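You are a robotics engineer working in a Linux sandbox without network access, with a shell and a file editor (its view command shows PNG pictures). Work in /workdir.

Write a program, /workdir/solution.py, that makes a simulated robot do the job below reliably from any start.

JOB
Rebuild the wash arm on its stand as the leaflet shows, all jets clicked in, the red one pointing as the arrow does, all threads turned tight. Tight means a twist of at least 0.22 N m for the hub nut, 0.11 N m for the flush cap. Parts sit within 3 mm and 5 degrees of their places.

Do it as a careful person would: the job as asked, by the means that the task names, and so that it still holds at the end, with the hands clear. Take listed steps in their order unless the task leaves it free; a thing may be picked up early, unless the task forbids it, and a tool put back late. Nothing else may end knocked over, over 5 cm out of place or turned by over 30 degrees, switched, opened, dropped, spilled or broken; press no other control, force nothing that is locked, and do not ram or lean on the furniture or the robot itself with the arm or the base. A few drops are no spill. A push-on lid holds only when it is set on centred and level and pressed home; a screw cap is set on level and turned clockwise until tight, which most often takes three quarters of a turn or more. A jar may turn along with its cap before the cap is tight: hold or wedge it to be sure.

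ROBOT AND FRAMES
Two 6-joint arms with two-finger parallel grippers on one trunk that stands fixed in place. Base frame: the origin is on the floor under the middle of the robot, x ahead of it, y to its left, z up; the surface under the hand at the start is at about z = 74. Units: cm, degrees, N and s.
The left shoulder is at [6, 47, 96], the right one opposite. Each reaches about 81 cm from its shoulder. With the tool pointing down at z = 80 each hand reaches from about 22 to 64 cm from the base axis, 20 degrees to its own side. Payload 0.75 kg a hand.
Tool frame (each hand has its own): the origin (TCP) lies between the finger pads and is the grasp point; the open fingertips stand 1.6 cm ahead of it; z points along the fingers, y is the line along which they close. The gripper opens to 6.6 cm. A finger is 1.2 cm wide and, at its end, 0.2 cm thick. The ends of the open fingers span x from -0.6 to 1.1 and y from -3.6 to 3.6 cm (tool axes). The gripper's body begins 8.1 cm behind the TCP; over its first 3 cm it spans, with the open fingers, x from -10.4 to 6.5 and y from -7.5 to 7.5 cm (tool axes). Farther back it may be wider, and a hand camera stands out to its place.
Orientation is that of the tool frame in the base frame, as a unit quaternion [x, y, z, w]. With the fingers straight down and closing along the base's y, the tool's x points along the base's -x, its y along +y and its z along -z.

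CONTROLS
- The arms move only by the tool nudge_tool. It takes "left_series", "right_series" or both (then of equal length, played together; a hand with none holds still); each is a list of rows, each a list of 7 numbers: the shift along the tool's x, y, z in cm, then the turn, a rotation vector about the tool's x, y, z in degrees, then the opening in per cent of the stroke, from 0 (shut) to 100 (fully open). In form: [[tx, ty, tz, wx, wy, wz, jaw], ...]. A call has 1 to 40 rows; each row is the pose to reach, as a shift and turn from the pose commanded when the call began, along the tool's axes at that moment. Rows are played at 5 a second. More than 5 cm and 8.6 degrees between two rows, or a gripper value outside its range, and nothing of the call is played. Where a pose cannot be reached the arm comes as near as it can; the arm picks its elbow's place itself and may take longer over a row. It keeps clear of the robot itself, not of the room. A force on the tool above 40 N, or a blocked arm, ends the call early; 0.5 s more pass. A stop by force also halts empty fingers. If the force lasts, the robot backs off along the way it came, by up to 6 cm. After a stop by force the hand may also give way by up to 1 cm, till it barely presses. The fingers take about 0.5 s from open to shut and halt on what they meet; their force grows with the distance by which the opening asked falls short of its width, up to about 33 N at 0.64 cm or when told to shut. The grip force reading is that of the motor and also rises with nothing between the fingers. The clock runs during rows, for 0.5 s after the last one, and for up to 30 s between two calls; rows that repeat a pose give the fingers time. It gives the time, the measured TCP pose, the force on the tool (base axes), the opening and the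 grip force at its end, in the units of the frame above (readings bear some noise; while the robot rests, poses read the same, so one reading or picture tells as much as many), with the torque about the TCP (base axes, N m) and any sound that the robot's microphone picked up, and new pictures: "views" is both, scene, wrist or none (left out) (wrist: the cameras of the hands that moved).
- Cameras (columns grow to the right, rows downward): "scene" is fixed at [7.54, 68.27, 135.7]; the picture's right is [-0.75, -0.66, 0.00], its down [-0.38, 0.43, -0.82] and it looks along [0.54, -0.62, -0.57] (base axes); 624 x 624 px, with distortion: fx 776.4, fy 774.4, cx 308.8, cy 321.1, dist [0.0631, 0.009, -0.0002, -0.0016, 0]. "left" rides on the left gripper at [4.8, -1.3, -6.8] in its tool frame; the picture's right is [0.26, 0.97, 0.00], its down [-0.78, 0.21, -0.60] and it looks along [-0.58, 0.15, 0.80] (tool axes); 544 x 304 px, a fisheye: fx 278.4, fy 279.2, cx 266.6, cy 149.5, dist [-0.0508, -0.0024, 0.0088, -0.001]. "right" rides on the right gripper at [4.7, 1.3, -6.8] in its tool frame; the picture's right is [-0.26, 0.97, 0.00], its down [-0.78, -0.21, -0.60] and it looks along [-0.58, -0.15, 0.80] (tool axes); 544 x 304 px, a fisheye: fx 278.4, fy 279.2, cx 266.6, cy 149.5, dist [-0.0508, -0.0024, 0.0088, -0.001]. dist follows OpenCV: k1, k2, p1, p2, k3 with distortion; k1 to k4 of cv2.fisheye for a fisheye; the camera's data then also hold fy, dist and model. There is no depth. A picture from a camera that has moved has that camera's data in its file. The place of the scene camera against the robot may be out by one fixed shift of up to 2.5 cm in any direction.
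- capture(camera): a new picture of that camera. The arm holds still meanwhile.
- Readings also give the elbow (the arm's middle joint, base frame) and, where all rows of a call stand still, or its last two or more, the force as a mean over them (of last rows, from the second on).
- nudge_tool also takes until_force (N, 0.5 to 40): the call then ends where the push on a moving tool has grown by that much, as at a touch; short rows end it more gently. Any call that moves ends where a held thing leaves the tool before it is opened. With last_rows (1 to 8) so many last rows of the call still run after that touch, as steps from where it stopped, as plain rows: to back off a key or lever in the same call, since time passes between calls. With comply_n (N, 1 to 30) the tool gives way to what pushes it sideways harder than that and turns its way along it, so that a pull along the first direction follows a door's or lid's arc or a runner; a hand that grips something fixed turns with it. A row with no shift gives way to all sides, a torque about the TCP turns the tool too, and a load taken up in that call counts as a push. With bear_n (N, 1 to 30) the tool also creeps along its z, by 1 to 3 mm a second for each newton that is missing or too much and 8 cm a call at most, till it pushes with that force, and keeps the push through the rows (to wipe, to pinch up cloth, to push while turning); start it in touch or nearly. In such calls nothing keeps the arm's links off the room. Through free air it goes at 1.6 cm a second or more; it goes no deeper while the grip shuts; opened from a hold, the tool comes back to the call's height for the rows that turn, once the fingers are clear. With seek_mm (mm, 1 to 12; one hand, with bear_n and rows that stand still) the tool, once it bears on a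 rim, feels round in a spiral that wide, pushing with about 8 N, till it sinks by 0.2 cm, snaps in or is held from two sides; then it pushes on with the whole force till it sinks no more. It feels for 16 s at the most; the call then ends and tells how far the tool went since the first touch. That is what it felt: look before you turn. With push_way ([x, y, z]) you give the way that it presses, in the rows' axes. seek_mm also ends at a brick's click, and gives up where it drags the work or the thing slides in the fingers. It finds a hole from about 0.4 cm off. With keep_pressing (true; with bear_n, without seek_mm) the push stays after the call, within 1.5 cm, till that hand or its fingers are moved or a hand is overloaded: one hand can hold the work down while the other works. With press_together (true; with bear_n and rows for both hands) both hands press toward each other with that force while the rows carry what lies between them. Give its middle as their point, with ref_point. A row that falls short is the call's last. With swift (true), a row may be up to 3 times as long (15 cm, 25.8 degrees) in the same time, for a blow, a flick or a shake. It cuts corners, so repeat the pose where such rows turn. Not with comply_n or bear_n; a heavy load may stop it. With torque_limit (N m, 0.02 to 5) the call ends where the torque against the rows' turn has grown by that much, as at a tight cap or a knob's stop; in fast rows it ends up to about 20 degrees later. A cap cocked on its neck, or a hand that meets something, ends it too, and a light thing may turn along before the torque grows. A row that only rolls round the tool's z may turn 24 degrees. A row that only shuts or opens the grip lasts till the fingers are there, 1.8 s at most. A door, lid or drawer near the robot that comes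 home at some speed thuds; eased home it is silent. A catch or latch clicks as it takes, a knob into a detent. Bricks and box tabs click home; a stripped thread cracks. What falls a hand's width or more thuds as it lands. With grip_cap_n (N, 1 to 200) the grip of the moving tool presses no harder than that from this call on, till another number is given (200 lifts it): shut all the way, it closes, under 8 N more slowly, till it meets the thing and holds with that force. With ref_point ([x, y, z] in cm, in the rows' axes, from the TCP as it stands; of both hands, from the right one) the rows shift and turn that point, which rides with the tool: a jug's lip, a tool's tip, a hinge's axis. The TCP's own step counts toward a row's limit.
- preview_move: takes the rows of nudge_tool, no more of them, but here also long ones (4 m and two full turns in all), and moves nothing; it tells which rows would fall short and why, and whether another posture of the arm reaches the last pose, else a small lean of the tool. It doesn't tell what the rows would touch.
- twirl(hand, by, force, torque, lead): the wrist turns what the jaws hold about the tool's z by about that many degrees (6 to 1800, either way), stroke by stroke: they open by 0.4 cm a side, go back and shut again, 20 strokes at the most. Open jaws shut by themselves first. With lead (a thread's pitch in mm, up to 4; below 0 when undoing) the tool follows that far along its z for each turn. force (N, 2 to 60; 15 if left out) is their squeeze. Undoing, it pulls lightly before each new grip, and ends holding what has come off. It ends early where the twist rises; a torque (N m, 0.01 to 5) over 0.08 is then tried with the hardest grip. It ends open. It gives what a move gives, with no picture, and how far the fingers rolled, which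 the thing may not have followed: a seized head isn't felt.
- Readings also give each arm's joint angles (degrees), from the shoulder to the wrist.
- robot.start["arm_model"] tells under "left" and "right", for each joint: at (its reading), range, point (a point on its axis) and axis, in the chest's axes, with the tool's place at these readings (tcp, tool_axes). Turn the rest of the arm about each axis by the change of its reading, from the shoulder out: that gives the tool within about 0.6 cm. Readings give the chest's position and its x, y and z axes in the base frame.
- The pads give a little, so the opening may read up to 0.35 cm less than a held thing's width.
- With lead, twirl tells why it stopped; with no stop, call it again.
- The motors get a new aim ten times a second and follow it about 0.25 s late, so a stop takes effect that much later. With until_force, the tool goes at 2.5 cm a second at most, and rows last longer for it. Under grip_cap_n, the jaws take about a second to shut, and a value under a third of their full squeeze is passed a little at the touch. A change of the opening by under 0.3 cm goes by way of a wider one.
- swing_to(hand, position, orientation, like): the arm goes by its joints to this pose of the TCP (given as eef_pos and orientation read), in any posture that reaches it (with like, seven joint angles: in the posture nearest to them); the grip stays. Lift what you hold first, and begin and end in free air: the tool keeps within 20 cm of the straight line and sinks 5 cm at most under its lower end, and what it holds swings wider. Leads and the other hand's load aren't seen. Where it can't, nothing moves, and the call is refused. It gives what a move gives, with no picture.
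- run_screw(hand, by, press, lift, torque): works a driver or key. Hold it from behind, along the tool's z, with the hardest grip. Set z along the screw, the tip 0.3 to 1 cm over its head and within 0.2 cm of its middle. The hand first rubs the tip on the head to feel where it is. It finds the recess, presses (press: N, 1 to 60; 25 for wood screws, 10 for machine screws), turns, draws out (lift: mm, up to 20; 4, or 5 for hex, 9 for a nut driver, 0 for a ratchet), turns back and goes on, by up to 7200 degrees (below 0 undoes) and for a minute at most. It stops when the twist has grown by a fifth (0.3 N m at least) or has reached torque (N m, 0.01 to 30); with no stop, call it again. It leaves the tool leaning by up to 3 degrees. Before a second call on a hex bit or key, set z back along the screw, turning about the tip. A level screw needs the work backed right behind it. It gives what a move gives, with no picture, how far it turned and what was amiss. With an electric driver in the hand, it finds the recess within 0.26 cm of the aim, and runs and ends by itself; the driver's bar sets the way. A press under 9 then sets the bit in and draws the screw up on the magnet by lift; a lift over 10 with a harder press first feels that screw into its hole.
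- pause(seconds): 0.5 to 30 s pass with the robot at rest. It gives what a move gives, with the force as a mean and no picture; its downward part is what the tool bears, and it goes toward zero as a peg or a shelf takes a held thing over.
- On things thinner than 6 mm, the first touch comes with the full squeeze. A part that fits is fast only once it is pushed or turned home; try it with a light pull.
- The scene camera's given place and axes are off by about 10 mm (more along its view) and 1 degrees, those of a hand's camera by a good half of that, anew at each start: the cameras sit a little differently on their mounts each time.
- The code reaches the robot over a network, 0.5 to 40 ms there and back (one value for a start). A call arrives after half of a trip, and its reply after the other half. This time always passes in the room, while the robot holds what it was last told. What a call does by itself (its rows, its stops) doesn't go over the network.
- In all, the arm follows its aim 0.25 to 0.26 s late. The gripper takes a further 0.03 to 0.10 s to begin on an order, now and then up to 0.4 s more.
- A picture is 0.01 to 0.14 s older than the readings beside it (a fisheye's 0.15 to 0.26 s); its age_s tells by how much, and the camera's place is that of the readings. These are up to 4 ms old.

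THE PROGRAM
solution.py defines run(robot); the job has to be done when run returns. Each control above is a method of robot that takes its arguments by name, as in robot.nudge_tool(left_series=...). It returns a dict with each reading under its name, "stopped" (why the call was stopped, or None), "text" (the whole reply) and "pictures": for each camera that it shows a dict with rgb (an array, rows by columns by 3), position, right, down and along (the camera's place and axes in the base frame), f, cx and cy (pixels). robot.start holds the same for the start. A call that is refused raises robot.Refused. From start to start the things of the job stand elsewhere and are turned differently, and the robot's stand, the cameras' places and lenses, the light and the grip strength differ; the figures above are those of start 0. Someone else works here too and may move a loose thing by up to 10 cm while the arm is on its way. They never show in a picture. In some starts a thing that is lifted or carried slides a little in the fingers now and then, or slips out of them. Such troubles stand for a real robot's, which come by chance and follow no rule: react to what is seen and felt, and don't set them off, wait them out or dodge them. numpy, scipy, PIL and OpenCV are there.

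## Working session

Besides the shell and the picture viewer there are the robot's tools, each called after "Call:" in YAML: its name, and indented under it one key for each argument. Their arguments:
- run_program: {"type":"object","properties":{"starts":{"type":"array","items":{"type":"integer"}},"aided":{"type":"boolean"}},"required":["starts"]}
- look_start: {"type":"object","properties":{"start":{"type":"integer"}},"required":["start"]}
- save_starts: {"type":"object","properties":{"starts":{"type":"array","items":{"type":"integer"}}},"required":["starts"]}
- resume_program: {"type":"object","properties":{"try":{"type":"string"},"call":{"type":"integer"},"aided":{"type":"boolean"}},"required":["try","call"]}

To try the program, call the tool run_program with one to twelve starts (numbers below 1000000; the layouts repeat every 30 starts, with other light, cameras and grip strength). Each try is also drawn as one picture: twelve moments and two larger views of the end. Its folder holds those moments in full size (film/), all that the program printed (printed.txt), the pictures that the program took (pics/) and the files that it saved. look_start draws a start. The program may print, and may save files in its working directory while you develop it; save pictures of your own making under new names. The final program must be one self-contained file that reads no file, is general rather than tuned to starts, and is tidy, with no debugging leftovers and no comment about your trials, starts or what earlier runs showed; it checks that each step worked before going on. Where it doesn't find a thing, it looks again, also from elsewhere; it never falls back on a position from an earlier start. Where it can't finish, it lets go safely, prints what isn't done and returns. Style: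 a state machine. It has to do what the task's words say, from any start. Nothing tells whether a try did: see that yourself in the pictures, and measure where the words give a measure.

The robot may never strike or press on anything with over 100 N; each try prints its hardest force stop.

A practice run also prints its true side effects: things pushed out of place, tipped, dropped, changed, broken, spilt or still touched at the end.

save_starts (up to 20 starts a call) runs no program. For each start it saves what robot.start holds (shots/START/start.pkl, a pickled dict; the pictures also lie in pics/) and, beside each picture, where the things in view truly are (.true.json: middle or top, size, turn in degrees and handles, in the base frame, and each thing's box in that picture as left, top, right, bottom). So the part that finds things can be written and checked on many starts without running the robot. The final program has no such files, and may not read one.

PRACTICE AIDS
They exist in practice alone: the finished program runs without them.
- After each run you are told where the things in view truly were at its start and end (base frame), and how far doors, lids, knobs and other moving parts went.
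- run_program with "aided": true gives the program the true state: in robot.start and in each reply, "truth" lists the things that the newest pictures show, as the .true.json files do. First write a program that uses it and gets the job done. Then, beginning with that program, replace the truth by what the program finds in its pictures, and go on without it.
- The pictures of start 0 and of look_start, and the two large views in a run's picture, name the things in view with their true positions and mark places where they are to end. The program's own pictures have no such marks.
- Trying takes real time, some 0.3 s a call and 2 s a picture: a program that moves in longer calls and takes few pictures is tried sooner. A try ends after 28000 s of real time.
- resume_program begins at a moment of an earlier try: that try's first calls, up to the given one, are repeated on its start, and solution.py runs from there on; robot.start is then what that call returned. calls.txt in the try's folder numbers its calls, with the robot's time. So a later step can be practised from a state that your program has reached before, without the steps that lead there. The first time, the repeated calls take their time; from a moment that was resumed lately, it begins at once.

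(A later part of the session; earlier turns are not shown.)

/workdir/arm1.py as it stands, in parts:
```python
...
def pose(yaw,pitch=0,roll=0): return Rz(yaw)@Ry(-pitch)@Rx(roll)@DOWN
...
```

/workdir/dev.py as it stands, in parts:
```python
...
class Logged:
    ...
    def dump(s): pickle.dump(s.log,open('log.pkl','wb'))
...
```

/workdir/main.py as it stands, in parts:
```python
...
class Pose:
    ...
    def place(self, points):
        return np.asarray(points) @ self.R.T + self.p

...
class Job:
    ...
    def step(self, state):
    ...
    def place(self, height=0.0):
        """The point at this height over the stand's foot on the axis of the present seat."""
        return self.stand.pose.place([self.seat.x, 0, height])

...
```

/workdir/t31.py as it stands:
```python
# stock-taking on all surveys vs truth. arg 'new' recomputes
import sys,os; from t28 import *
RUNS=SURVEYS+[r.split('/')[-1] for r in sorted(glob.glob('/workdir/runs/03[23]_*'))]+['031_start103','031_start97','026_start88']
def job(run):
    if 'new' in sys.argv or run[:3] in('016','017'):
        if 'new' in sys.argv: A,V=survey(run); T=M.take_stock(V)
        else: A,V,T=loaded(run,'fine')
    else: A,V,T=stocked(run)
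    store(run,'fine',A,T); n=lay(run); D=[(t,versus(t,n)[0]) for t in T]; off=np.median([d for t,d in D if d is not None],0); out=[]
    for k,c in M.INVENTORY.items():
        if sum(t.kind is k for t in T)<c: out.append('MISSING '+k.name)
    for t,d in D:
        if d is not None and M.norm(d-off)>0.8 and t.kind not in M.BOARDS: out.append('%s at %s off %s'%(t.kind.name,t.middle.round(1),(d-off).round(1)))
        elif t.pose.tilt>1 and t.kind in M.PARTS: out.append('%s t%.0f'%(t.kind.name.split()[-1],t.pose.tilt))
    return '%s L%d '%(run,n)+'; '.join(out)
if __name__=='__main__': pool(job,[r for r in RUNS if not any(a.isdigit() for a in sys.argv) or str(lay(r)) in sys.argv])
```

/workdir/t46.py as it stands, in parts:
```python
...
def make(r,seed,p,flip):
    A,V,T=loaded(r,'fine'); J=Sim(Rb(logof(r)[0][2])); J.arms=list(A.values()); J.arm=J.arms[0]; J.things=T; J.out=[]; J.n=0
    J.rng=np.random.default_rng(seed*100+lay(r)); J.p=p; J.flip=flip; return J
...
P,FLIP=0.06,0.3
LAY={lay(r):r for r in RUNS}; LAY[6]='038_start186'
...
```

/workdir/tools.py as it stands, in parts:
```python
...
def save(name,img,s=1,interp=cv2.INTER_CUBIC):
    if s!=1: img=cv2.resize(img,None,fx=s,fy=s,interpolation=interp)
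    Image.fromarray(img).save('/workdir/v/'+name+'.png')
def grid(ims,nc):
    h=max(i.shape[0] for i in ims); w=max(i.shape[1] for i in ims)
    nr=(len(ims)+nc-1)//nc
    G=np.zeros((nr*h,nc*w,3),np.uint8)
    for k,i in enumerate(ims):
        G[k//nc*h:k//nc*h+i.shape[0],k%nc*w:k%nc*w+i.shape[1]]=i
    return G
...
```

Call:
run_program:
  starts: [210,212,213,214,215,218,219,220,223,225,228,229]

```text
start 210: the program ran to its end; ended at 1925 s after 949 calls; force stops 0; side effects: none; picture: runs/039_start210/film.png
truly, at the start (base frame, cm): service stand middle [51.3, -6.2, 78.7], turned -89.0 degrees; bearing bush middle [63.8, 39.0, 76.0], turned -30.0 degrees; wash arm middle [57.5, 24.0, 77.1], turned 0.0 degrees; thrust washer middle [43.8, 36.6, 75.2], turned 54.0 degrees; hub nut middle [52.6, 39.4, 75.5], turned -23.0 degrees; flush cap middle [62.2, -23.3, 75.9], turned 132.0 degrees; flush cap middle [39.1, -8.2, 75.1], turned -34.0 degrees; spray jet middle [51.4, -22.3, 76.2], turned -136.0 degrees; spray jet middle [58.7, 0.8, 75.4], turned 151.0 degrees; spray jet middle [52.6, -30.8, 76.2], turned -141.0 degrees; spray jet middle [60.0, -35.8, 76.2], turned 38.0 degrees; spray jet middle [41.1, 2.9, 75.4], turned 17.0 degrees; drive jet middle [37.3, -1.5, 75.4], turned -27.0 degrees; jet board middle [52.0, -31.0, 74.9], turned -90.0 degrees; arm board middle [57.6, 29.0, 74.7], turned -90.0 degrees
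truly, at the end (base frame, cm): service stand middle [29.8, -3.8, 78.7], turned -84.0 degrees; wash arm middle [29.8, -3.9, 80.0], turned 96.0 degrees; thrust washer middle [29.8, -3.8, 81.5], turned 3.0 degrees; hub nut middle [29.8, -3.8, 82.9], turned 130.0 degrees; flush cap middle [28.4, 10.3, 81.3], turned -178.0 degrees; flush cap middle [31.2, -18.1, 81.3], turned 77.0 degrees; spray jet middle [30.3, -8.4, 80.7], turned -106.0 degrees; spray jet middle [29.4, 0.6, 80.7], turned 76.0 degrees; spray jet middle [30.6, -11.4, 80.7], turned -101.0 degrees; spray jet middle [29.1, 3.6, 80.7], turned 95.0 degrees; spray jet middle [30.9, -14.3, 80.7], turned 176.0 degrees; drive jet middle [29.2, 6.6, 80.6], turned 95.0 degrees; jet board middle [52.0, -31.0, 74.9], turned -90.0 degrees; arm board middle [57.6, 29.0, 74.7], turned -90.0 degrees

start 212: the program ran to its end; ended at 1488 s after 752 calls; force stops 0; side effects: none; picture: runs/039_start212/film.png
truly, at the start (base frame, cm): service stand middle [50.9, -4.8, 78.7], turned 41.0 degrees; bearing bush middle [35.3, 0.1, 75.5], turned -165.0 degrees; wash arm middle [58.4, 19.6, 76.9], turned -19.0 degrees; thrust washer middle [42.2, 22.1, 75.2], turned 8.0 degrees; hub nut middle [39.8, 33.9, 75.0], turned -60.0 degrees; flush cap middle [65.1, -45.2, 75.1], turned 3.0 degrees; flush cap middle [62.4, -18.8, 75.1], turned 53.0 degrees; spray jet middle [38.1, -33.3, 75.4], turned 60.0 degrees; spray jet middle [48.4, -55.2, 75.4], turned 1.0 degrees; spray jet middle [48.4, -28.3, 75.4], turned -165.0 degrees; spray jet middle [62.5, -23.4, 75.4], turned -29.0 degrees; spray jet middle [41.9, -19.4, 75.4], turned -112.0 degrees; drive jet middle [42.5, -26.7, 75.4], turned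 68.0 degrees; jet board middle [52.0, -41.0, 74.9], turned -90.0 degrees; arm board middle [57.0, 19.0, 74.7], turned -90.0 degrees
truly, at the end (base frame, cm): service stand middle [35.6, -2.4, 78.7], turned 53.0 degrees; bearing bush middle [35.6, -2.5, 78.9], turned 42.0 degrees; wash arm middle [35.6, -2.5, 80.0], turned -127.0 degrees; thrust washer middle [35.7, -2.4, 81.5], turned 23.0 degrees; hub nut middle [35.6, -2.4, 82.9], turned -102.0 degrees; flush cap middle [27.1, -14.0, 81.3], turned 55.0 degrees; flush cap middle [44.2, 8.9, 81.3], turned 136.0 degrees; spray jet middle [38.3, 1.1, 80.7], turned 97.0 degrees; spray jet middle [32.9, -6.2, 80.7], turned 66.0 degrees; spray jet middle [40.1, 3.5, 80.7], turned -135.0 degrees; spray jet middle [31.1, -8.6, 80.7], turned 1.0 degrees; spray jet middle [41.9, 5.9, 80.7], turned -105.0 degrees; drive jet middle [29.0, -10.7, 80.6], turned -126.0 degrees; jet board middle [52.0, -41.0, 74.9], turned -90.0 degrees

start 213: the program ran to its end; ended at 1566 s after 788 calls; force stops 0; side effects: none; picture: runs/039_start213/film.png
truly, at the start (base frame, cm): service stand middle [40.7, -5.2, 78.7], turned 119.0 degrees; bearing bush middle [45.7, 20.5, 76.0], turned -148.0 degrees; wash arm middle [66.8, 23.3, 77.0], turned -178.0 degrees; thrust washer middle [50.3, 32.1, 75.2], turned 22.0 degrees; hub nut middle [62.0, 31.8, 75.8], turned 91.0 degrees; flush cap middle [55.1, -24.8, 75.9], turned -179.0 degrees; flush cap middle [47.9, -46.7, 75.1], turned 61.0 degrees; spray jet middle [53.9, 3.2, 75.4], turned 39.0 degrees; spray jet middle [53.1, -8.4, 75.4], turned -154.0 degrees; spray jet middle [55.1, -33.0, 76.2], turned -62.0 degrees; spray jet middle [68.9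, -31.0, 75.4], turned -12.0 degrees; spray jet middle [53.2, -13.6, 75.4], turned 46.0 degrees; drive jet middle [35.4, -31.9, 75.4], turned 175.0 degrees; jet board middle [52.0, -31.0, 74.9], turned -90.0 degrees; arm board middle [56.2, 30.6, 74.7], turned -89.0 degrees
truly, at the end (base frame, cm): service stand middle [34.9, -1.6, 78.7], turned 116.0 degrees; wash arm middle [34.9, -1.6, 80.0], turned 116.0 degrees; thrust washer middle [35.0, -1.5, 81.5], turned -22.0 degrees; hub nut middle [34.9, -1.6, 82.9], turned -17.0 degrees; flush cap middle [28.7, 11.3, 81.3], turned -46.0 degrees; flush cap middle [41.2, -14.4, 81.3], turned -88.0 degrees; spray jet middle [33.0, 2.5, 80.7], turned 16.0 degrees; spray jet middle [36.9, -5.6, 80.7], turned -138.0 degrees; spray jet middle [39.5, -11.0, 80.7], turned -28.0 degrees; spray jet middle [31.7, 5.2, 80.7], turned 24.0 degrees; spray jet middle [38.2, -8.3, 80.7], turned 61.0 degrees; drive jet middle [30.7, 8.1, 80.6], turned 116.0 degrees; jet board middle [52.0, -31.0, 74.9], turned -90.0 degrees; arm board middle [56.2, 30.6, 74.7], turned -89.0 degrees

start 214: the simulator could not run this start; take another

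start 215: the program ran to its end; ended at 1900 s after 1008 calls; force stops 0; side effects: none; picture: runs/039_start215/film.png
truly, at the start (base frame, cm): service stand middle [37.4, -7.9, 78.7], turned -42.0 degrees; bearing bush middle [48.9, 33.9, 75.5], turned -2.0 degrees; wash arm middle [57.0, 14.0, 77.1], turned 0.0 degrees; thrust washer middle [63.6, 36.1, 74.4], turned 128.0 degrees; hub nut middle [64.3, 20.1, 75.8], turned 165.0 degrees; flush cap middle [49.4, -30.7, 75.5], turned -78.0 degrees; flush cap middle [33.5, -56.4, 75.1], turned -28.0 degrees; spray jet middle [46.7, -49.7, 76.2], turned -169.0 degrees; spray jet middle [59.1, -44.9, 76.2], turned 18.0 degrees; spray jet middle [62.4, -24.8, 75.4], turned -116.0 degrees; spray jet middle [51.9, -16.3, 75.4], turned 1.0 degrees; spray jet middle [59.7, -3.1, 75.4], turned -112.0 degrees; drive jet middle [64.5, -15.5, 75.4], turned 65.0 degrees; jet board middle [52.0, -41.0, 74.9], turned -90.0 degrees; arm board middle [57.0, 19.0, 74.7], turned -90.0 degrees
truly, at the end (base frame, cm): service stand middle [32.6, -10.4, 78.7], turned -41.0 degrees; bearing bush middle [32.6, -10.4, 78.9], turned -50.0 degrees; wash arm middle [32.6, -10.5, 80.0], turned -41.0 degrees; thrust washer middle [32.6, -10.4, 81.5], turned 82.0 degrees; hub nut middle [32.6, -10.4, 82.9], turned 114.0 degrees; flush cap middle [21.8, -1.1, 81.3], turned 55.0 degrees; flush cap middle [43.4, -19.8, 81.2], turned 73.0 degrees; spray jet middle [24.7, -3.6, 80.7], turned -116.0 degrees; spray jet middle [26.9, -5.6, 80.7], turned 142.0 degrees; spray jet middle [36.0, -13.4, 80.7], turned -56.0 degrees; spray jet middle [29.2, -7.5, 80.7], turned 22.0 degrees; spray jet middle [38.3, -15.4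, 80.7], turned -51.0 degrees; drive jet middle [40.3, -17.7, 80.6], turned -40.0 degrees; jet board middle [52.0, -41.0, 74.9], turned -90.0 degrees; folded teal t-shirt middle [47.4, 77.6, 76.9], turned -89.0 degrees; folded teal t-shirt middle [49.1, 78.1, 74.9], turned -91.0 degrees

start 218: the program ran to its end; ended at 1812 s after 883 calls; force stops 0; side effects: none; picture: runs/039_start218/film.png
truly, at the start (base frame, cm): service stand middle [36.4, -7.6, 78.7], turned -81.0 degrees; bearing bush middle [46.0, 39.3, 75.9], turned 159.0 degrees; wash arm middle [58.9, 11.1, 76.2], turned 90.0 degrees; thrust washer middle [39.3, 33.7, 74.8], turned 80.0 degrees; hub nut middle [49.1, 29.4, 75.8], turned -147.0 degrees; flush cap middle [49.5, -9.1, 75.1], turned -78.0 degrees; flush cap middle [29.9, -25.4, 75.1], turned 86.0 degrees; spray jet middle [53.7, -18.8, 74.8], turned -176.0 degrees; spray jet middle [40.3, -43.7, 75.4], turned 2.0 degrees; spray jet middle [51.0, -44.9, 75.4], turned 79.0 degrees; spray jet middle [52.9, -34.3, 76.2], turned -143.0 degrees; spray jet middle [65.7, -35.4, 75.4], turned -11.0 degrees; drive jet middle [51.4, -15.0, 75.4], turned 117.0 degrees; jet board middle [52.0, -31.0, 74.9], turned -90.0 degrees
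truly, at the end (base frame, cm): service stand middle [29.4, -3.6, 78.7], turned -79.0 degrees; bearing bush middle [29.5, -3.6, 78.9], turned 78.0 degrees; wash arm middle [29.5, -3.6, 80.0], turned 101.0 degrees; thrust washer middle [29.5, -3.6, 81.5], turned 59.0 degrees; hub nut middle [29.4, -3.6, 82.9], turned -105.0 degrees; flush cap middle [26.8, 10.4, 81.3], turned 6.0 degrees; flush cap middle [32.3, -17.7, 81.3], turned 179.0 degrees; spray jet middle [28.1, 3.7, 80.7], turned -177.0 degrees; spray jet middle [31.0, -11.0, 80.7], turned 49.0 degrees; spray jet middle [31.6, -13.9, 80.7], turned 139.0 degrees; spray jet middle [30.4, -8.0, 80.7], turned -98.0 degrees; spray jet middle [28.7, 0.8, 80.7], turned -113.0 degrees; drive jet middle [27.9, 6.8, 80.6], turned 102.0 degrees; jet board middle [52.0, -31.0, 74.9], turned -90.0 degrees; arm board middle [57.0, 29.0, 74.7], turned -90.0 degrees

start 219: the simulator could not run this start; take another

start 220: the program ran to its end; ended at 1946 s after 1094 calls; force stops 0; side effects: none; picture: runs/039_start220/film.png
truly, at the start (base frame, cm): service stand middle [39.3, -6.9, 78.7], turned 23.0 degrees; bearing bush middle [61.5, -13.2, 75.5], turned 165.0 degrees; wash arm middle [47.8, 17.2, 77.1], turned -4.0 degrees; thrust washer middle [43.6, 35.4, 74.4], turned 28.0 degrees; hub nut middle [58.0, 26.0, 75.8], turned 59.0 degrees; flush cap middle [47.7, -56.5, 75.1], turned -155.0 degrees; flush cap middle [34.7, -27.3, 75.1], turned 79.0 degrees; spray jet middle [51.5, -29.4, 75.4], turned 136.0 degrees; spray jet middle [57.8, -48.7, 76.2], turned 124.0 degrees; spray jet middle [53.8, -34.0, 76.2], turned 153.0 degrees; spray jet middle [60.4, -23.2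, 75.4], turned 72.0 degrees; spray jet middle [42.5, -37.2, 76.2], turned -18.0 degrees; drive jet middle [46.5, -26.0, 75.4], turned -2.0 degrees; jet board middle [52.0, -41.0, 74.9], turned -90.0 degrees; arm board middle [57.7, 20.2, 74.7], turned -89.0 degrees
truly, at the end (base frame, cm): service stand middle [38.5, -16.6, 78.7], turned 24.0 degrees; bearing bush middle [38.5, -16.7, 78.9], turned -137.0 degrees; wash arm middle [38.5, -16.6, 80.0], turned 24.0 degrees; thrust washer middle [38.5, -16.7, 81.5], turned 128.0 degrees; hub nut middle [38.5, -16.6, 82.9], turned -62.0 degrees; flush cap middle [25.5, -22.5, 81.3], turned -42.0 degrees; flush cap middle [51.5, -10.7, 81.2], turned -62.0 degrees; spray jet middle [28.9, -20.9, 80.7], turned 120.0 degrees; spray jet middle [42.6, -14.8, 80.7], turned 168.0 degrees; spray jet middle [31.7, -19.7, 80.7], turned -172.0 degrees; spray jet middle [45.3, -13.5, 80.7], turned 86.0 degrees; spray jet middle [34.4, -18.5, 80.7], turned 15.0 degrees; drive jet middle [48.3, -12.7, 80.6], turned 26.0 degrees; jet board middle [52.0, -41.0, 74.9], turned -90.0 degrees; folded teal t-shirt middle [47.4, 77.6, 76.9], turned -89.0 degrees; folded teal t-shirt middle [49.1, 78.1, 74.9], turned -91.0 degrees

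start 223: the program ran to its end; ended at 1887 s after 1034 calls; force stops 0; side effects: none; picture: runs/039_start223/film.png
truly, at the start (base frame, cm): service stand middle [56.0, 5.0, 78.7], turned -57.0 degrees; bearing bush middle [39.4, 33.5, 76.1], turned -56.0 degrees; wash arm middle [71.4, 26.8, 76.8], turned 19.0 degrees; thrust washer middle [63.0, 36.6, 75.2], turned 26.0 degrees; hub nut middle [48.7, 36.7, 75.8], turned -106.0 degrees; flush cap middle [43.7, -14.8, 75.1], turned 27.0 degrees; flush cap middle [54.6, -16.0, 75.1], turned -82.0 degrees; spray jet middle [66.7, -33.2, 75.4], turned 24.0 degrees; spray jet middle [38.0, -3.6, 75.4], turned -161.0 degrees; spray jet middle [37.1, -9.2, 75.4], turned -86.0 degrees; spray jet middle [51.0, -29.2, 76.2], turned 113.0 degrees; spray jet middle [43.6, -0.3, 75.4], turned -153.0 degrees; drive jet middle [56.8, -43.5, 75.2], turned 144.0 degrees; jet board middle [52.0, -31.0, 74.9], turned -90.0 degrees; arm board middle [56.9, 29.4, 74.7], turned -88.0 degrees
truly, at the end (base frame, cm): service stand middle [40.0, 0.4, 78.7], turned -60.0 degrees; bearing bush middle [40.1, 0.4, 78.9], turned 104.0 degrees; wash arm middle [40.1, 0.4, 80.0], turned -60.0 degrees; thrust washer middle [40.1, 0.4, 81.5], turned 113.0 degrees; hub nut middle [40.0, 0.4, 82.9], turned 90.0 degrees; flush cap middle [32.9, 12.7, 81.3], turned -80.0 degrees; flush cap middle [47.3, -12.0, 81.2], turned -92.0 degrees; spray jet middle [43.9, -6.1, 80.7], turned 63.0 degrees; spray jet middle [36.3, 6.8, 80.7], turned -57.0 degrees; spray jet middle [37.9, 4.2, 80.7], turned -55.0 degrees; spray jet middle [42.4, -3.5, 80.7], turned 136.0 degrees; spray jet middle [34.8, 9.4, 80.7], turned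 31.0 degrees; drive jet middle [45.0, -8.9, 80.6], turned -61.0 degrees; jet board middle [52.0, -31.0, 74.9], turned -90.0 degrees; arm board middle [56.9, 29.4, 74.7], turned -88.0 degrees

start 225: the simulator could not run this start; take another

start 228: the program ran to its end; ended at 1819 s after 992 calls; force stops 0; side effects: none; picture: runs/039_start228/film.png
truly, at the start (base frame, cm): service stand middle [43.8, -4.2, 78.7], turned -179.0 degrees; bearing bush middle [40.4, 5.7, 75.5], turned 129.0 degrees; wash arm middle [41.1, 18.0, 75.7], turned -20.0 degrees; thrust washer middle [66.4, 28.5, 75.2], turned 158.0 degrees; hub nut middle [57.3, 36.2, 75.8], turned -10.0 degrees; flush cap middle [57.8, -10.9, 75.1], turned 97.0 degrees; flush cap middle [40.2, -26.3, 75.5], turned 30.0 degrees; spray jet middle [44.2, -13.3, 75.4], turned 128.0 degrees; spray jet middle [47.2, -17.5, 75.4], turned -4.0 degrees; spray jet middle [63.0, -30.5, 75.4], turned -49.0 degrees; spray jet middle [54.2, -31.3, 76.2], turned -19.0 degrees; spray jet middle [49.7, -42.8, 75.4], turned -105.0 degrees; drive jet middle [36.0, -39.1, 75.4], turned -107.0 degrees; jet board middle [52.0, -31.0, 74.9], turned -90.0 degrees
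truly, at the end (base frame, cm): service stand middle [40.0, -15.5, 78.7], turned 179.0 degrees; bearing bush middle [40.0, -15.5, 78.9], turned 152.0 degrees; wash arm middle [40.0, -15.5, 80.0], turned 179.0 degrees; thrust washer middle [39.9, -15.5, 81.5], turned 116.0 degrees; hub nut middle [40.0, -15.5, 82.9], turned -102.0 degrees; flush cap middle [25.7, -15.3, 81.2], turned 133.0 degrees; flush cap middle [54.3, -15.6, 81.3], turned -143.0 degrees; spray jet middle [50.5, -15.6, 80.7], turned -2.0 degrees; spray jet middle [47.5, -15.5, 80.7], turned 142.0 degrees; spray jet middle [32.5, -15.4, 80.7], turned -34.0 degrees; spray jet middle [35.5, -15.4, 80.7], turned 14.0 degrees; spray jet middle [44.5, -15.5, 80.7], turned -67.0 degrees; drive jet middle [29.5, -14.9, 80.6], turned -180.0 degrees; jet board middle [51.9, -31.0, 74.9], turned -90.0 degrees; arm board middle [55.6, 30.2, 74.7], turned -93.0 degrees

start 229: the simulator could not run this start; take another
```

```bash
cd /workdir; for d in runs/039_*; do echo "== $d $(grep -c 'heard: snap' $d/out.txt)"; grep -n "^[a-zA-Z]\|heard: [^s]\|Error\|\] press_home" $d/out.txt | cut -c1-170; done; ls runs/039_start214 runs/039_start219; tail -3 runs/039_start2{14,19,25,29}/out.txt; free -m; cat t46b.out | cut -c1-600
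```

```text
== runs/039_start210 6
38:bearing bush, pick: the drive jet isn't where it was
521:[813 t=1601.6] press_home spray jet 7.5 r 10:19:31
621:cpu 203.4 calls 949 time 1924.9
== runs/039_start212 6
485:cpu 161.7 calls 752 time 1487.7
== runs/039_start213 6
504:cpu 158.3 calls 788 time 1566.2
== runs/039_start214 0
== runs/039_start215 6
119:hub nut, pick: the hub nut isn't where it was
221:hub nut, screw: the fingers have shut to 0.0 cm on the hub nut
669:cpu 183.2 calls 1008 time 1899.9
== runs/039_start218 6
278:spray jet, pick: the spray jet isn't where it was
590:cpu 179.8 calls 883 time 1812.1
== runs/039_start219 0
125:wash arm, insert: the left arm was stopped: stopped in row 3 (left hand): the force on the tool passed its limit at 40 N (the readings are from after the stop); the c
== runs/039_start220 6
102:thrust washer, pick: the thrust washer isn't where it was
136:thrust washer, insert: the place is out of the left arm's reach
730:cpu 188.1 calls 1094 time 1945.9
== runs/039_start223 6
721:cpu 180.0 calls 1034 time 1887.3
== runs/039_start225 0
44:bearing bush, pick: the right arm was stopped: stopped in row 9 (right hand): the held thing left the tool; the commanded pose is now the measured one
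== runs/039_start228 6
627:[924 t=1673.2] press_home spray jet 7.5 r 10:22:47
684:cpu 179.6 calls 992 time 1819.3
== runs/039_start229 0
84:wash arm, insert: the left arm was stopped: stopped in row 8 (left hand): the held thing left the tool; the commanded pose is now the measured one
runs/039_start214:
dbg
out.txt
pics
printed.txt
snap
solution.py

runs/039_start219:
dbg
out.txt
pics
printed.txt
snap
solution.py
               total        used        free      shared  buff/cache   available
Mem:            3984         380        3527          13         328        3604
Swap:              0           0           0
ok L0 s2 032_start120 picks 22 cpu 114 RISKY drive jet 1033
ok L1 s2 016_start31 picks 22 cpu 57 
FAIL L2 s2 032_start122 picks 15 cpu 744 bush>[28.  6.] | drag [-16.   2.] | cap>[30.  9.] | SHOVE spray jet [ 36. -21.] | SHOVE spray jet [ 65. -24.] | DROP spray jet [ 25. -12.] t90 | !spray jet, plan_clearing: the spray jet can't be gripped where it is | !spray jet, plan_clearing: the spray jet can't be gripped where it is | !spray jet, plan_clearing: the spray jet can't be gripped where it is | !spray jet, plan_clearing: the spray jet can't be gripped where it is | !spray jet, plan_clearing: the spray jet can't be gripped where it is | !spray jet, plan_clearing: the spray jet can't be grip
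ok L3 s2 032_start123 picks 20 cpu 383 
ok L4 s2 032_start124 picks 20 cpu 88 
ok L5 s2 032_start125 picks 21 cpu 98 
ok L6 s2 038_start186 picks 19 cpu 74 
ok L7 s2 031_start97 picks 17 cpu 49 
ok L8 s2 016_start38 picks 17 cpu 44 
ok L9 s2 017_start39 picks 25 cpu 115 
ok L10 s2 032_start130 picks 17 cpu 51 
ok L11 s2 032_start131 picks 24 cpu 76 
ok L12 s2 017_start42 picks 19 cpu 760 
ok L13 s2 031_start103 picks 22 cpu 65 RISKY bearing bush 1055
ok L14 s2 032_start134 picks 20 cpu 42 
ok L15 s2 033_start135 picks 17 cpu 43 
ok L16 s2 017_start46 picks 21 cpu 61 
ok L17 s2 017_start47 picks 21 cpu 69 
ok L18 s2 033_start138 picks 17 cpu 43 
FAIL L19 s2 017_start49 picks 21 cpu 106 drag [-21.   2.] | bush>[28.  6.] | DROP thrust washer [40. -3.] t0 | nut>[28.  6.]t10 | cap>[ 38. -25.]t15 | SHOVE stand [ 41. -11.] | SHOVE spray jet [ 66. -23.] | drag [4. 5.] | DROP spray jet [ 51. -18.] t90 | SHOVE spray jet [ 59. -24.] | jet>[ 27. -14.]t90 | jet>[ 38. -16.] | SHOVE spray jet [ 62. -19.] | !spray jet, search: search | !spray jet, search: search | !spray jet, search: search | !spray jet, search: search | !spray jet, search: search | !spray jet, search: search | !spray jet, search: search
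ok L20 s2 033_start140 picks 23 cpu 46 
ok L21 s2 033_start141 picks 25 cpu 70 
ok L22 s2 017_start52 picks 20 cpu 72 
ok L23 s2 017_start53 picks 23 cpu 86 
ok L24 s2 033_start144 picks 18 cpu 81 
ok L25 s2 033_start145 picks 22 cpu 78 
ok L26 s2 033_start146 picks 15 cpu 32 
ok L27 s2 033_start147 picks 19 cpu 50 
ok L28 s2 026_start88 picks 21 cpu 58 
ok L29 s2 033_start149 picks 24 cpu 123 RISKY bearing bush 1034
ok L0 s3 032_start120 picks 29 cpu 138 
ok L1 s3 016_start31 picks 21 cpu 67 
ok L2 s3 032_start122 picks 20 cpu 64 
ok L3 s3 032_start123 picks 16 cpu 27 
ok L4 s3 032_start124 picks 30 cpu 116 
ok L5 s3 032_start125 picks 19 cpu 60 
ok L6 s3 038_start186 picks 21 cpu 58 
ok L7 s3 031_start97 picks 17 cpu 33 
ok L8 s3 016_start38 picks 19 cpu 47 
ok L9 s3 017_start39 picks 16 cpu 42 
ok L10 s3 032_start130 picks 17 cpu 37 
ok L11 s3 032_start131 picks 20 cpu 50 
ok L12 s3 017_start42 picks 18 cpu 45 
ok L13 s3 031_start103 picks 23 cpu 69 
ok L14 s3 032_start134 picks 18 cpu 46 
ok L15 s3 033_start135 picks 16 cpu 32 
ok L16 s3 017_start46 picks 19 cpu 56 
ok L17 s3 017_start47 picks 19 cpu 48 
ok L18 s3 033_start138 picks 19 cpu 55 
FAIL L19 s3 017_start49 picks 20 cpu 97 drag [-21.   2.] | bush>[28.  6.] | DROP hub nut [53.  7.] t90 | nut>[28.  6.]t30 | cap>[ 38. -25.]t15 | DROP flush cap [ 40. -28.] t180 | cap>[ 36. -33.]t90 | SHOVE flush cap [ 32. -31.] | jet>[ 27. -18.]t90 | DROP spray jet [ 31. -13.] t90 | drag [6. 8.] | jet>[36. 14.] | !spray jet, search: search | !spray jet, search: search | !spray jet, search: search | !spray jet, search: search | !spray jet, search: search | !spray jet, search: search | !spray jet, search: search
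ok L20 s3 033_start140 picks 25 cpu 82 
ok L21 s3 033_start141 picks 12 cpu 29 
ok L22 s3 017_start52 picks 20 cpu 58 
ok L23 s3 017_start53 picks 22 cpu 87 
ok L24 s3 033_start144 picks 18 cpu 63 
ok L25 s3 033_start145 picks 23 cpu 84 
ok L26 s3 033_start146 picks 19 cpu 37 
ok L27 s3 033_start147 picks 22 cpu 126 RISKY spray jet 1059
ok L28 s3 026_start88 picks 18 cpu 66 
ok L29 s3 033_start149 picks 17 cpu 46 RISKY bearing bush 1034tail: option used in invalid context -- 3
```

```bash
cd /workdir; dmesg 2>/dev/null | tail -5; for s in 214 219 225 229; do echo == $s; tail -n 2 runs/039_start$s/out.txt | cut -c1-150; grep "^\[" runs/039_start$s/out.txt | tail -n 1; done; echo; sed -n 100,150p runs/039_start219/out.txt | cut -c1-190; echo; sed -n 18,62p runs/039_start225/out.txt | cut -c1-170; echo; sed -n 68,110p runs/039_start229/out.txt | cut -c1-170
```

```text
== 214
    play {'torque_limit': 0.12} None q6 149 Tz 0.06 w 3.19 [37.41 12.78 84.6 ]
    grip 4.64 -> 4.67 [37.42 12.8  84.6 ] 
[298 t=485.2] screw hub nut 0.0 l 09:46:43
== 219
    plan left thrust washer [68.81 25.04 75.03] tilt 0 lean -30 cost 23.2 open 4.7 q [-22.  60.  53.  13.  38. -25.] put_down 2 cpu 2.0
[326 t=546.7] pick thrust washer 0.0 l 09:48:12
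[326 t=546.7] pick thrust washer 0.0 l 09:48:12
== 225
[328 t=569.5] screw hub nut 0.0 r 09:48:15
    play {'torque_limit': 0.12} None q6 147 Tz -0.02 w 3.15 [33.09 -4.62 84.57]
[328 t=569.5] screw hub nut 0.0 r 09:48:15
== 229
    grip 0.00 -> 3.30 [38.09 -8.7  84.16] 
    play {'torque_limit': 0.12} None q6 149 Tz 0.01 w 3.30 [38.42 -8.9  84.  ]
[322 t=542.3] screw hub nut 0.0 r 09:46:23

    #228 held 0.37/0.55 [0.61 0.02 3.14] d [ 0.01 -0.01  0.01] [0.2 0.2 0. ]
    #228 stand 0.70 d [-0.   -0.    0.02] z 74.06 dyaw -0.0 tilt 0.1
    sink miss [-0.08  0.06 -0.07]
[229 t=390.9] lower bearing bush 0.0 r 09:44:49
    grip 3.76 -> 3.73 [36.51 -0.33 80.58] 
[232 t=397.1] check bearing bush 0.0 r 09:44:56
    #235 stand 0.65 d [ 0.02 -0.03 -0.01] z 74.05 dyaw 0.1 tilt 0.2
    #235 on seat bearing bush 0 0.53 [0.02 0.02 0.11] tilt 0.8 yaw -0.0
[235 t=400.4] choose bearing bush 0.0 r 09:45:00
[235 t=400.4] plan_fitting wash arm 0.0 r 09:45:00
    plan left wash arm [39.3  28.66 76.34] tilt 4 lean 0 cost 2.9 open 6.0 q [-27.  26. 114.  -6.  38.  22.] insert  cpu 0.2
[235 t=400.4] pick wash arm 0.0 r 09:45:01
    #239 part 0.74/0.00 d [ 0.02  0.02 -0.05] tilt 3.6
    land n2 miss [ 0.02  0.07 -0.02]
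    #244 part 0.67/0.00 d [-0.01  0.03  0.02] tilt 3.6
    sink miss [ 0.01 -0.07 -0.06]
    grip 0.00 -> 4.38 [39.54 28.6  77.28] 
    #248 held 0.63/0.63 [0.2  0.01 2.62] d [-0.05  0.01 -0.01] [ 0.2 -0.2  0. ]
    #252 held 0.57/0.57 [0.21 0.02 2.61] d [ 0.01  0.01 -0.  ] [-0.2  0.  -0. ]
[252 t=424.2] insert wash arm 0.0 l 09:45:30
    #255 held 0.32/0.42 [0.47 0.03 2.61] d [ 0.27  0.01 -0.01] [-0.1  6.1  0.1]
    #255 stand 0.68 d [-0.14 -0.09 -0.17] z 73.83 dyaw -0.6 tilt 0.9
    land n4 miss [-0.09 -0.28  0.45]
    #262 held 0.68/0.68 [ 0.47 -0.03  3.3 ] d [-0.01 -0.06  0.69] [ 0.8 -1.3 -0.8]
    play {} stopped in row 3 (left hand): the force on the tool passed its limit at 40 N (the readings are from after the stop); the commanded pose is now the measured one q6 150 Tz 0.01 w 4
wash arm, insert: the left arm was stopped: stopped in row 3 (left hand): the force on the tool passed its limit at 40 N (the readings are from after the stop); the commanded pose is now the
[263 t=446.0] recover wash arm 0.0 l 09:46:04
[266 t=449.9] put_down wash arm 0.0 l 09:46:09
    #269 held 0.59/0.43 [ 0.63 -0.03  3.25] d [ 0.17 -0.   -0.05] [-0.   4.3 -0.3]
    land n2 miss [-0.18  0.07 -0.43]
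    sink miss [-0.12 -0.01 -0.36]
    grip 6.54 -> 6.57 [39.63 28.62 78.25] 
[275 t=468.4] choose wash arm 0.0 l 09:46:34
[275 t=468.4] look_again wash arm 0.0 l 09:46:34
    inspect 2
    stand [36.28 -0.65 78.4 ] tilt 1 yaw 150 0.65
    wash arm [39.54 28.6  76.28] tilt 3 yaw -45 0.72
[281 t=478.5] choose wash arm 0.0 l 09:46:45
[281 t=478.5] plan_fitting wash arm 0.0 l 09:46:45
    plan left wash arm [39.54 28.6  76.28] tilt 3 lean 0 cost 2.7 open 6.0 q [-27.  27. 114.  -5.  38.  22.] insert  cpu 0.2
[281 t=478.5] pick wash arm 0.0 l 09:46:45
    #284 part 0.74/0.00 d [-0.02  0.01  0.02] tilt 3.4
    land n2 miss [-0.07  0.06 -0.18]
    #289 part 0.67/0.00 d [ 0.    0.04 -0.  ] tilt 3.4
    sink miss [-0.08 -0.    0.01]
    grip 0.00 -> 4.39 [39.8  28.44 77.19] 
    #293 held 0.64/0.64 [ 0.34 -0.    2.5 ] d [-0.01 -0.   -0.03] [0.4 0.3 0. ]
    #297 held 0.58/0.58 [ 0.38 -0.01  2.45] d [ 0.04 -0.01 -0.05] [-0.1  0.2 -0.1]
[297 t=499.2] insert wash arm 0.0 l 09:47:08
    #300 held 0.53/0.53 [ 0.39 -0.    2.45] d [ 0.01  0.01 -0.  ] [-0.2 -0.   0. ]
    #300 stand 0.55 d [ 0.12  0.07 -0.  ] z 73.83 dyaw 0.4 tilt 0.3

[76 t=117.4] plan_clearing bearing bush 0.0 r 09:39:18
    plan left spray jet [44.78 -2.18 75.37] tilt 0 lean 15 cost 4.9 open 3.2 q [ -50.   60.   50.   -6.   56. -157.] put_down 2 cpu 3.0
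[76 t=117.4] pick bearing bush 0.0 r 09:39:29
    #80 part 0.70/0.53 d [-0.03  0.05  0.  ] tilt 0.0
    land n2 miss [-0.03 -0.05  0.18]
    #85 part 0.65/0.50 d [-0.02  0.02  0.  ] tilt 0.6
    sink miss [-0.02 -0.15  0.06]
    grip 0.00 -> 1.42 [44.55 -1.26 76.43] 
    #89 held 0.35/0.53 [0.24 0.03 2.58] d [0.03 0.03 0.  ] [-0.1  0.9  1.4]
    #92 held 0.41/0.60 [0.23 0.04 2.57] d [-0.  0. -0.] [ 0.1 -0.2  0.3]
[92 t=171.4] put_down bearing bush 0.0 l 09:40:12
    #95 held 0.38/0.54 [0.24 0.03 2.54] d [ 0.01 -0.01 -0.03] [ 0.2  0.  -0. ]
    land n1 miss [-0.08  0.   -0.2 ]
    sink miss [-0.01 -0.07 -0.35]
    grip 3.74 -> 3.74 [31.68 20.5  76.52] 
[100 t=187.2] choose bearing bush 0.0 l 09:40:29
[100 t=187.2] plan_clearing bearing bush 0.0 l 09:40:29
    plan right thrust washer [33.21 12.82 74.35] tilt 0 lean 20 cost 13.9 open 4.7 q [  67.   65.   43.   -5.   53. -165.] put_down 2 cpu 7.6
[100 t=187.2] pick bearing bush 0.0 l 09:40:44
    #105 part 0.71/0.81 d [-0.01 -0.01  0.  ] tilt 0.0
    land n1 miss [-0.02  0.08 -0.06]
    #109 part 0.64/0.80 d [-0.05  0.04  0.  ] tilt 0.4
    sink miss [-0.05 -0.11 -0.25]
    grip 0.00 -> 2.99 [32.75 12.36 75.77] 
    #113 held 0.59/0.63 [-0.01  0.02  1.92] d [0.05 0.02 0.02] [-1.7  1.9 -0.1]
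    play {} stopped in row 9 (right hand): the held thing left the tool; the commanded pose is now the measured one q6 -162 Tz 0.00 w 0.00 [32.76 12.35 79.29]
bearing bush, pick: the right arm was stopped: stopped in row 9 (right hand): the held thing left the tool; the commanded pose is now the measured one
[114 t=223.3] recover bearing bush 0.0 r 09:41:20
    play {} stopped in row 1 (right hand): the held thing left the tool; the commanded pose is now the measured one q6 -162 Tz 0.03 w 0.00 [32.75 12.34 79.29]
    grip 1.00 -> 1.01 [32.74 12.34 79.27] 
[117 t=227.4] choose bearing bush 0.0 r 09:41:23
[117 t=227.4] look_again bearing bush 0.0 r 09:41:23
    inspect 2
    stand [55.42  4.28 78.61] tilt 0 yaw -106 0.60
    thrust washer [32.13 13.92 74.38] tilt 0 yaw 25 0.79
[125 t=253.0] choose bearing bush 0.0 l 09:41:45
    shift [-23.  -8.   0.]
[125 t=253.0] drag bearing bush 0.0 l 09:41:45
    #128 stand 0.58 d [-0.02  0.04  0.13] z 74.18 dyaw 0.1 tilt 0.7
    land n3 miss [ 0.07 -0.07  0.49]
    #134 stand 0.53 d [ 0.02  0.01 -0.  ] z 74.18 dyaw 0.1 tilt 0.4
    sink miss [ 0.1  -0.14  0.21]
    grip 0.00 -> 3.95 [55.2   4.48 77.27] 
    grip 6.12 -> 6.12 [32.6  -3.82 78.09] 
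[154 t=293.1] choose bearing bush 0.0 l 09:42:28

[161 t=282.0] check bearing bush 0.0 r 09:40:38
    #164 stand 0.64 d [ 0.04  0.04 -0.  ] z 74.14 dyaw -0.1 tilt 0.2
    #164 on seat bearing bush 0 0.48 [-0.02  0.    0.03] tilt 0.9 yaw 0.0
[164 t=285.3] choose bearing bush 0.0 r 09:40:42
[164 t=285.3] plan_fitting wash arm 0.0 r 09:40:42
    plan left wash arm [53.52 23.64 76.78] tilt 10 lean -25 cost 14.0 open 6.0 q [-20.  38.  96. -38.  27.  46.] insert  cpu 2.8
[164 t=285.3] pick wash arm 0.0 r 09:40:46
    #168 part 0.66/0.00 d [-0.   -0.04  0.  ] tilt 10.8
    land n1 miss [ 0.   -0.04 -0.01]
    #172 part 0.61/0.00 d [-0.04  0.03  0.02] tilt 10.6
    sink miss [-0.04 -0.24  0.11]
    grip 0.00 -> 4.32 [53.54 23.94 77.67] 
    #176 held 0.58/0.59 [0.93 0.01 2.39] d [-0.06  0.01  0.03] [-0.4 -0.1 -0.6]
    #180 held 0.61/0.61 [0.93 0.01 2.39] d [-0. -0.  0.] [ 0.  0. -0.]
[180 t=311.8] insert wash arm 0.0 l 09:41:18
    play {} stopped in row 8 (left hand): the held thing left the tool; the commanded pose is now the measured one q6 27 Tz 0.01 w 0.00 [52.8  23.22 90.02]
wash arm, insert: the left arm was stopped: stopped in row 8 (left hand): the held thing left the tool; the commanded pose is now the measured one
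[181 t=314.3] recover wash arm 0.0 l 09:41:21
    grip 1.00 -> 1.02 [52.69 23.   90.07] 
[184 t=318.7] choose wash arm 0.0 l 09:41:24
[184 t=318.7] look_again wash arm 0.0 l 09:41:24
    inspect 2
    stand [38.44 -8.42 78.56] tilt 0 yaw 158 0.69
    wash arm [53.05 24.46 76.68] tilt 9 yaw 157 0.72
[190 t=329.3] choose wash arm 0.0 l 09:41:38
[190 t=329.3] plan_fitting wash arm 0.0 l 09:41:38
    plan left wash arm [53.05 24.46 76.68] tilt 9 lean -25 cost 17.3 open 6.0 q [-18.  37.  98. -42.  29.  58.] insert  cpu 2.8
[190 t=329.3] pick wash arm 0.0 l 09:41:42
    #193 part 0.67/0.00 d [ 0.03 -0.06 -0.  ] tilt 9.5
    land n2 miss [ 0.04 -0.03 -0.06]
    #198 part 0.62/0.00 d [-0.06  0.09  0.07] tilt 9.3
    sink miss [-0.07 -0.2  -0.13]
    grip 0.00 -> 4.32 [53.18 24.91 78.4 ] 
    #202 held 0.61/0.61 [1.24 0.03 3.1 ] d [-0.12  0.03  0.03] [-0.3  0.1  0.2]
    #206 held 0.59/0.59 [1.23 0.03 3.09] d [-0.01  0.   -0.01] [ 0.1 -0.3  0.1]
[206 t=353.3] insert wash arm 0.0 l 09:42:10
    #209 held 0.63/0.64 [1.24 0.03 3.09] d [ 0.01  0.   -0.  ] [-0.1  0.1  0. ]
    #209 stand 0.46 d [-0.02 -0.11  0.05] z 74.05 dyaw -0.2 tilt 0.1
    land n3 miss [-0.06  0.01  0.04]
    #215 held 0.62/0.63 [1.24 0.03 3.09] d [ 0. -0.  0.] [-0.2 -0.   0.1]
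    sink miss [-0.08  0.06 -0.21]
[216 t=370.5] lower wash arm 0.0 l 09:42:34
    grip 6.54 -> 6.58 [38.44 -8.34 81.67] 
```

```bash
cd /workdir; cat > t47.py <<'E'
from t46 import *
L,seed=int(sys.argv[1]),int(sys.argv[2])
J=make(LAY[L],seed,P,FLIP); st=J.choose
pm=J.plan_move
def spy(o,m):
    t=time.time(); r=pm(o,m); print('  plan_move',J.part.kind.name,J.part.middle,len(o),m,r and (r.arm.side,r.lean,round(r.cost)),len(J.spots),'%.0fs'%(time.time()-t)); return r
J.plan_move=spy
mr=J.make_room
def spy2(g):
    r=mr(g); print('  make_room',g[0].kind.name,r and r.__name__); return r
J.make_room=spy2
while st:
    st=J.step(st)
    if st==J.recover: break
print(J.out)
for t in J.things: print(t.kind.name,t.middle,'t%.0f yaw %.0f'%(t.pose.tilt,t.pose.yaw),t in J.fitted.values(),J.moves[t])
print(J.part.middle,J.part.axis,J.seat.x,J.place())
pickle.dump(([(t.kind.name,t.pose.p,t.pose.R) for t in J.things]),open('/tmp/st%d.pkl'%L,'wb'))
E
export OMP_NUM_THREADS=1 OPENBLAS_NUM_THREADS=1; (timeout 400 python3 t47.py 12 2 > /tmp/a12.out 2>&1 &) ; timeout 400 python3 t47.py 2 2; grep -v "^[a-z]" /tmp/a12.out | head -30; cat runs/039_start219/pics/*255*left.json 2>/dev/null | head -c 600; ls runs/039_start219/pics | tail -30 | tr '\n' ' '
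```

```text
  plan_move bearing bush [34.66  0.02 75.42] 14 1000.0 ('left', np.float64(0.0), 2) 14 8s
  plan_move flush cap [ 61.62 -19.1   75.02] 14 1000.0 ('right', np.float64(-15.0), 8) 37 3s
  plan_move spray jet [ 64.84 -23.69  74.76] 14 1000.0 ('right', np.float64(105.0), 12) 90 9s
  plan_move spray jet [ 24.72 -12.4   74.76] 14 1000.0 None 90 10s
  plan_move spray jet [ 24.72 -12.4   74.76] 13 1000.0 None 90 9s
  plan_move spray jet [ 24.72 -12.4   74.76] 2 1000.0 ('right', np.float64(42.5), 15) 28 1s
  make_room stand None
  plan_move spray jet [ 24.72 -12.4   74.76] 14 3000.0 None 90 10s
  plan_move spray jet [ 24.72 -12.4   74.76] 13 3000.0 None 90 9s
  plan_move spray jet [ 24.72 -12.4   74.76] 2 3000.0 ('right', np.float64(42.5), 15) 28 1s
  make_room stand None
spray jet, plan_clearing: the spray jet can't be gripped where it is
['bush>[28.  6.]', 'drag [-16.   2.]', 'cap>[30.  9.]', 'SHOVE spray jet [ 36. -21.]', 'SHOVE spray jet [ 65. -24.]', 'DROP spray jet [ 25. -12.] t90']
stand [34.2  -3.   78.63] t0 yaw -140 False 0
arm board [56.44 18.81 74.56] t0 yaw -0 False 0
jet board [ 51.05 -41.27  74.84] t0 yaw -0 False 0
wash arm [34.2 -3.  79.9] t0 yaw -140 True 0
hub nut [34.2  -3.   82.87] t0 yaw -140 True 0
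thrust washer [34.2  -3.   81.48] t0 yaw -140 True 0
flush cap [45.1   6.28 81.14] t0 yaw -140 True 0
flush cap [ 23.3  -12.29  81.14] t0 yaw -140 True 0
spray jet [ 24.72 -12.4   74.76] t90 yaw 100 False 2
spray jet [37.62 -0.09 80.74] t0 yaw -140 True 0
spray jet [39.91  1.86 80.73] t0 yaw -140 True 0
spray jet [42.19  3.81 80.73] t0 yaw -140 True 0
spray jet [30.77 -5.92 80.74] t0 yaw -140 True 0
drive jet [ 41.24 -26.69  75.34] t0 yaw 67 False 0
bearing bush [34.2  -3.   78.88] t0 yaw -140 True 0
[ 24.72 -12.4   74.76] [0.99 0.17 0.  ] 7.5 [28.49 -7.87 74.07]
  plan_move bearing bush [29.42 13.66 75.3 ] 14 1000.0 ('left', np.float64(0.0), 2) 18 4s
  plan_move hub nut [39.56 34.1  74.95] 14 1000.0 ('left', np.float64(0.0), 1) 18 3s
  plan_move flush cap [ 61.66 -20.6   75.02] 14 1000.0 ('right', np.float64(10.0), 7) 18 5s
  plan_move flush cap [ 64.05 -37.25  75.23] 14 1000.0 ('right', np.float64(-105.0), 9) 86 8s
  plan_move flush cap [29.5   3.   75.31] 14 1000.0 ('left', np.float64(60.0), 9) 14 1s
['drag [ 0. -6.]', 'bush>[28.  6.]', 'nut>[28.  6.]', 'cap>[ 40. -18.]', 'drag [-3. -9.]', 'cap>[29.  2.]t90', 'cap>[30. -3.]t22', 'SHOVE stand [ 42. -13.]', 'SHOVE stand [ 39. -11.]']
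[ 49.45 -10.61  80.7 ] [-0.  0.  1.] 10.5 [ 49.46 -10.61  74.06]
298_left.json 298_left.png 305_left.json 305_left.png 315_left.json 315_left.png 318_left.json 318_left.png 321_left.json 321_left.png 327_left.json 327_left.png 331_left.json 331_left.png 335_left.json 335_left.png 338_left.json 338_left.png 346_left.json 346_left.png 350_left.json 350_left.png 359_left.json 359_left.png 362_left.json 362_left.png 366_left.json 366_left.png 369_left.json 369_left.png 
```

```bash
cd /workdir; python3 - <<'E'
import cv2
from tools import grid,save
save('a',grid([cv2.resize(cv2.imread(f'runs/039_start219/dbg/{n}.jpg')[...,::-1],None,fx=.7,fy=.7,interpolation=cv2.INTER_AREA) for n in ('0252_held','0255_held','0262_held','0269_held')],2))
E
ls runs/039_start219/pics/*.png | wc -l; ls runs/039_start219/dbg | tr '\n' ' '; ls runs/039_start219/pics/*.png | xargs -n1 basename | tr '\n' ' '; cat runs/039_start219/pics/298_left.json
```

```text
76
0079_stand.jpg 0085_stand.jpg 0105_part.jpg 0111_part.jpg 0116_part.jpg 0120_held.jpg 0123_held.jpg 0126_held.jpg 0137_part.jpg 0142_part.jpg 0146_held.jpg 0149_held.jpg 0152_held.jpg 0152_stand.jpg 0159_held.jpg 0159_stand.jpg 0165_held.jpg 0165_stand.jpg 0171_held.jpg 0171_stand.jpg 0177_held.jpg 0177_stand.jpg 0185_held.jpg 0185_stand.jpg 0191_held.jpg 0191_stand.jpg 0197_held.jpg 0197_stand.jpg 0203_held.jpg 0203_stand.jpg 0210_held.jpg 0210_stand.jpg 0216_held.jpg 0216_stand.jpg 0222_held.jpg 0222_stand.jpg 0228_held.jpg 0228_stand.jpg 0235_stand.jpg 0239_part.jpg 0244_part.jpg 0248_held.jpg 0252_held.jpg 0255_held.jpg 0255_stand.jpg 0262_held.jpg 0269_held.jpg 0284_part.jpg 0289_part.jpg 0293_held.jpg 0297_held.jpg 0300_held.jpg 0300_stand.jpg 0307_held.jpg 0311_held.jpg 0320_stand.jpg 000_left.png 000_right.png 000_scene.png 006_left.png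 009_left.png 013_left.png 016_left.png 020_left.png 024_left.png 027_left.png 031_left.png 034_left.png 038_left.png 042_left.png 046_left.png 053_right.png 056_right.png 060_right.png 063_right.png 067_right.png 071_right.png 074_right.png 078_right.png 081_right.png 085_right.png 089_right.png 093_right.png 097_right.png 104_right.png 115_right.png 119_right.png 122_right.png 127_left.png 134_left.png 139_left.png 144_left.png 147_left.png 151_left.png 163_right.png 169_right.png 173_right.png 176_right.png 179_right.png 187_right.png 194_right.png 200_right.png 207_right.png 215_right.png 222_right.png 228_right.png 235_right.png 242_right.png 248_right.png 255_right.png 261_right.png 269_right.png 273_left.png 278_left.png 283_left.png 287_left.png 290_left.png 298_left.png 305_left.png 315_left.png 318_left.png 321_left.png 327_left.png 331_left.png 335_left.png 338_left.png 346_left.png 350_left.png 359_left.png 362_left.png 366_left.png 369_left.png {"position": [41.97, -1.58, 92.11], "right": [-0.209, -0.9774, -0.0316], "down": [-0.7177, 0.1314, 0.6839], "along": [-0.6643, 0.1656, -0.729], "f": 278.4, "cx": 266.6, "cy": 149.5, "fy": 279.2, "dist": [-0.0508, -0.0024, 0.0088, -0.001], "model": "fisheye", "age_s": 0.188}
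```

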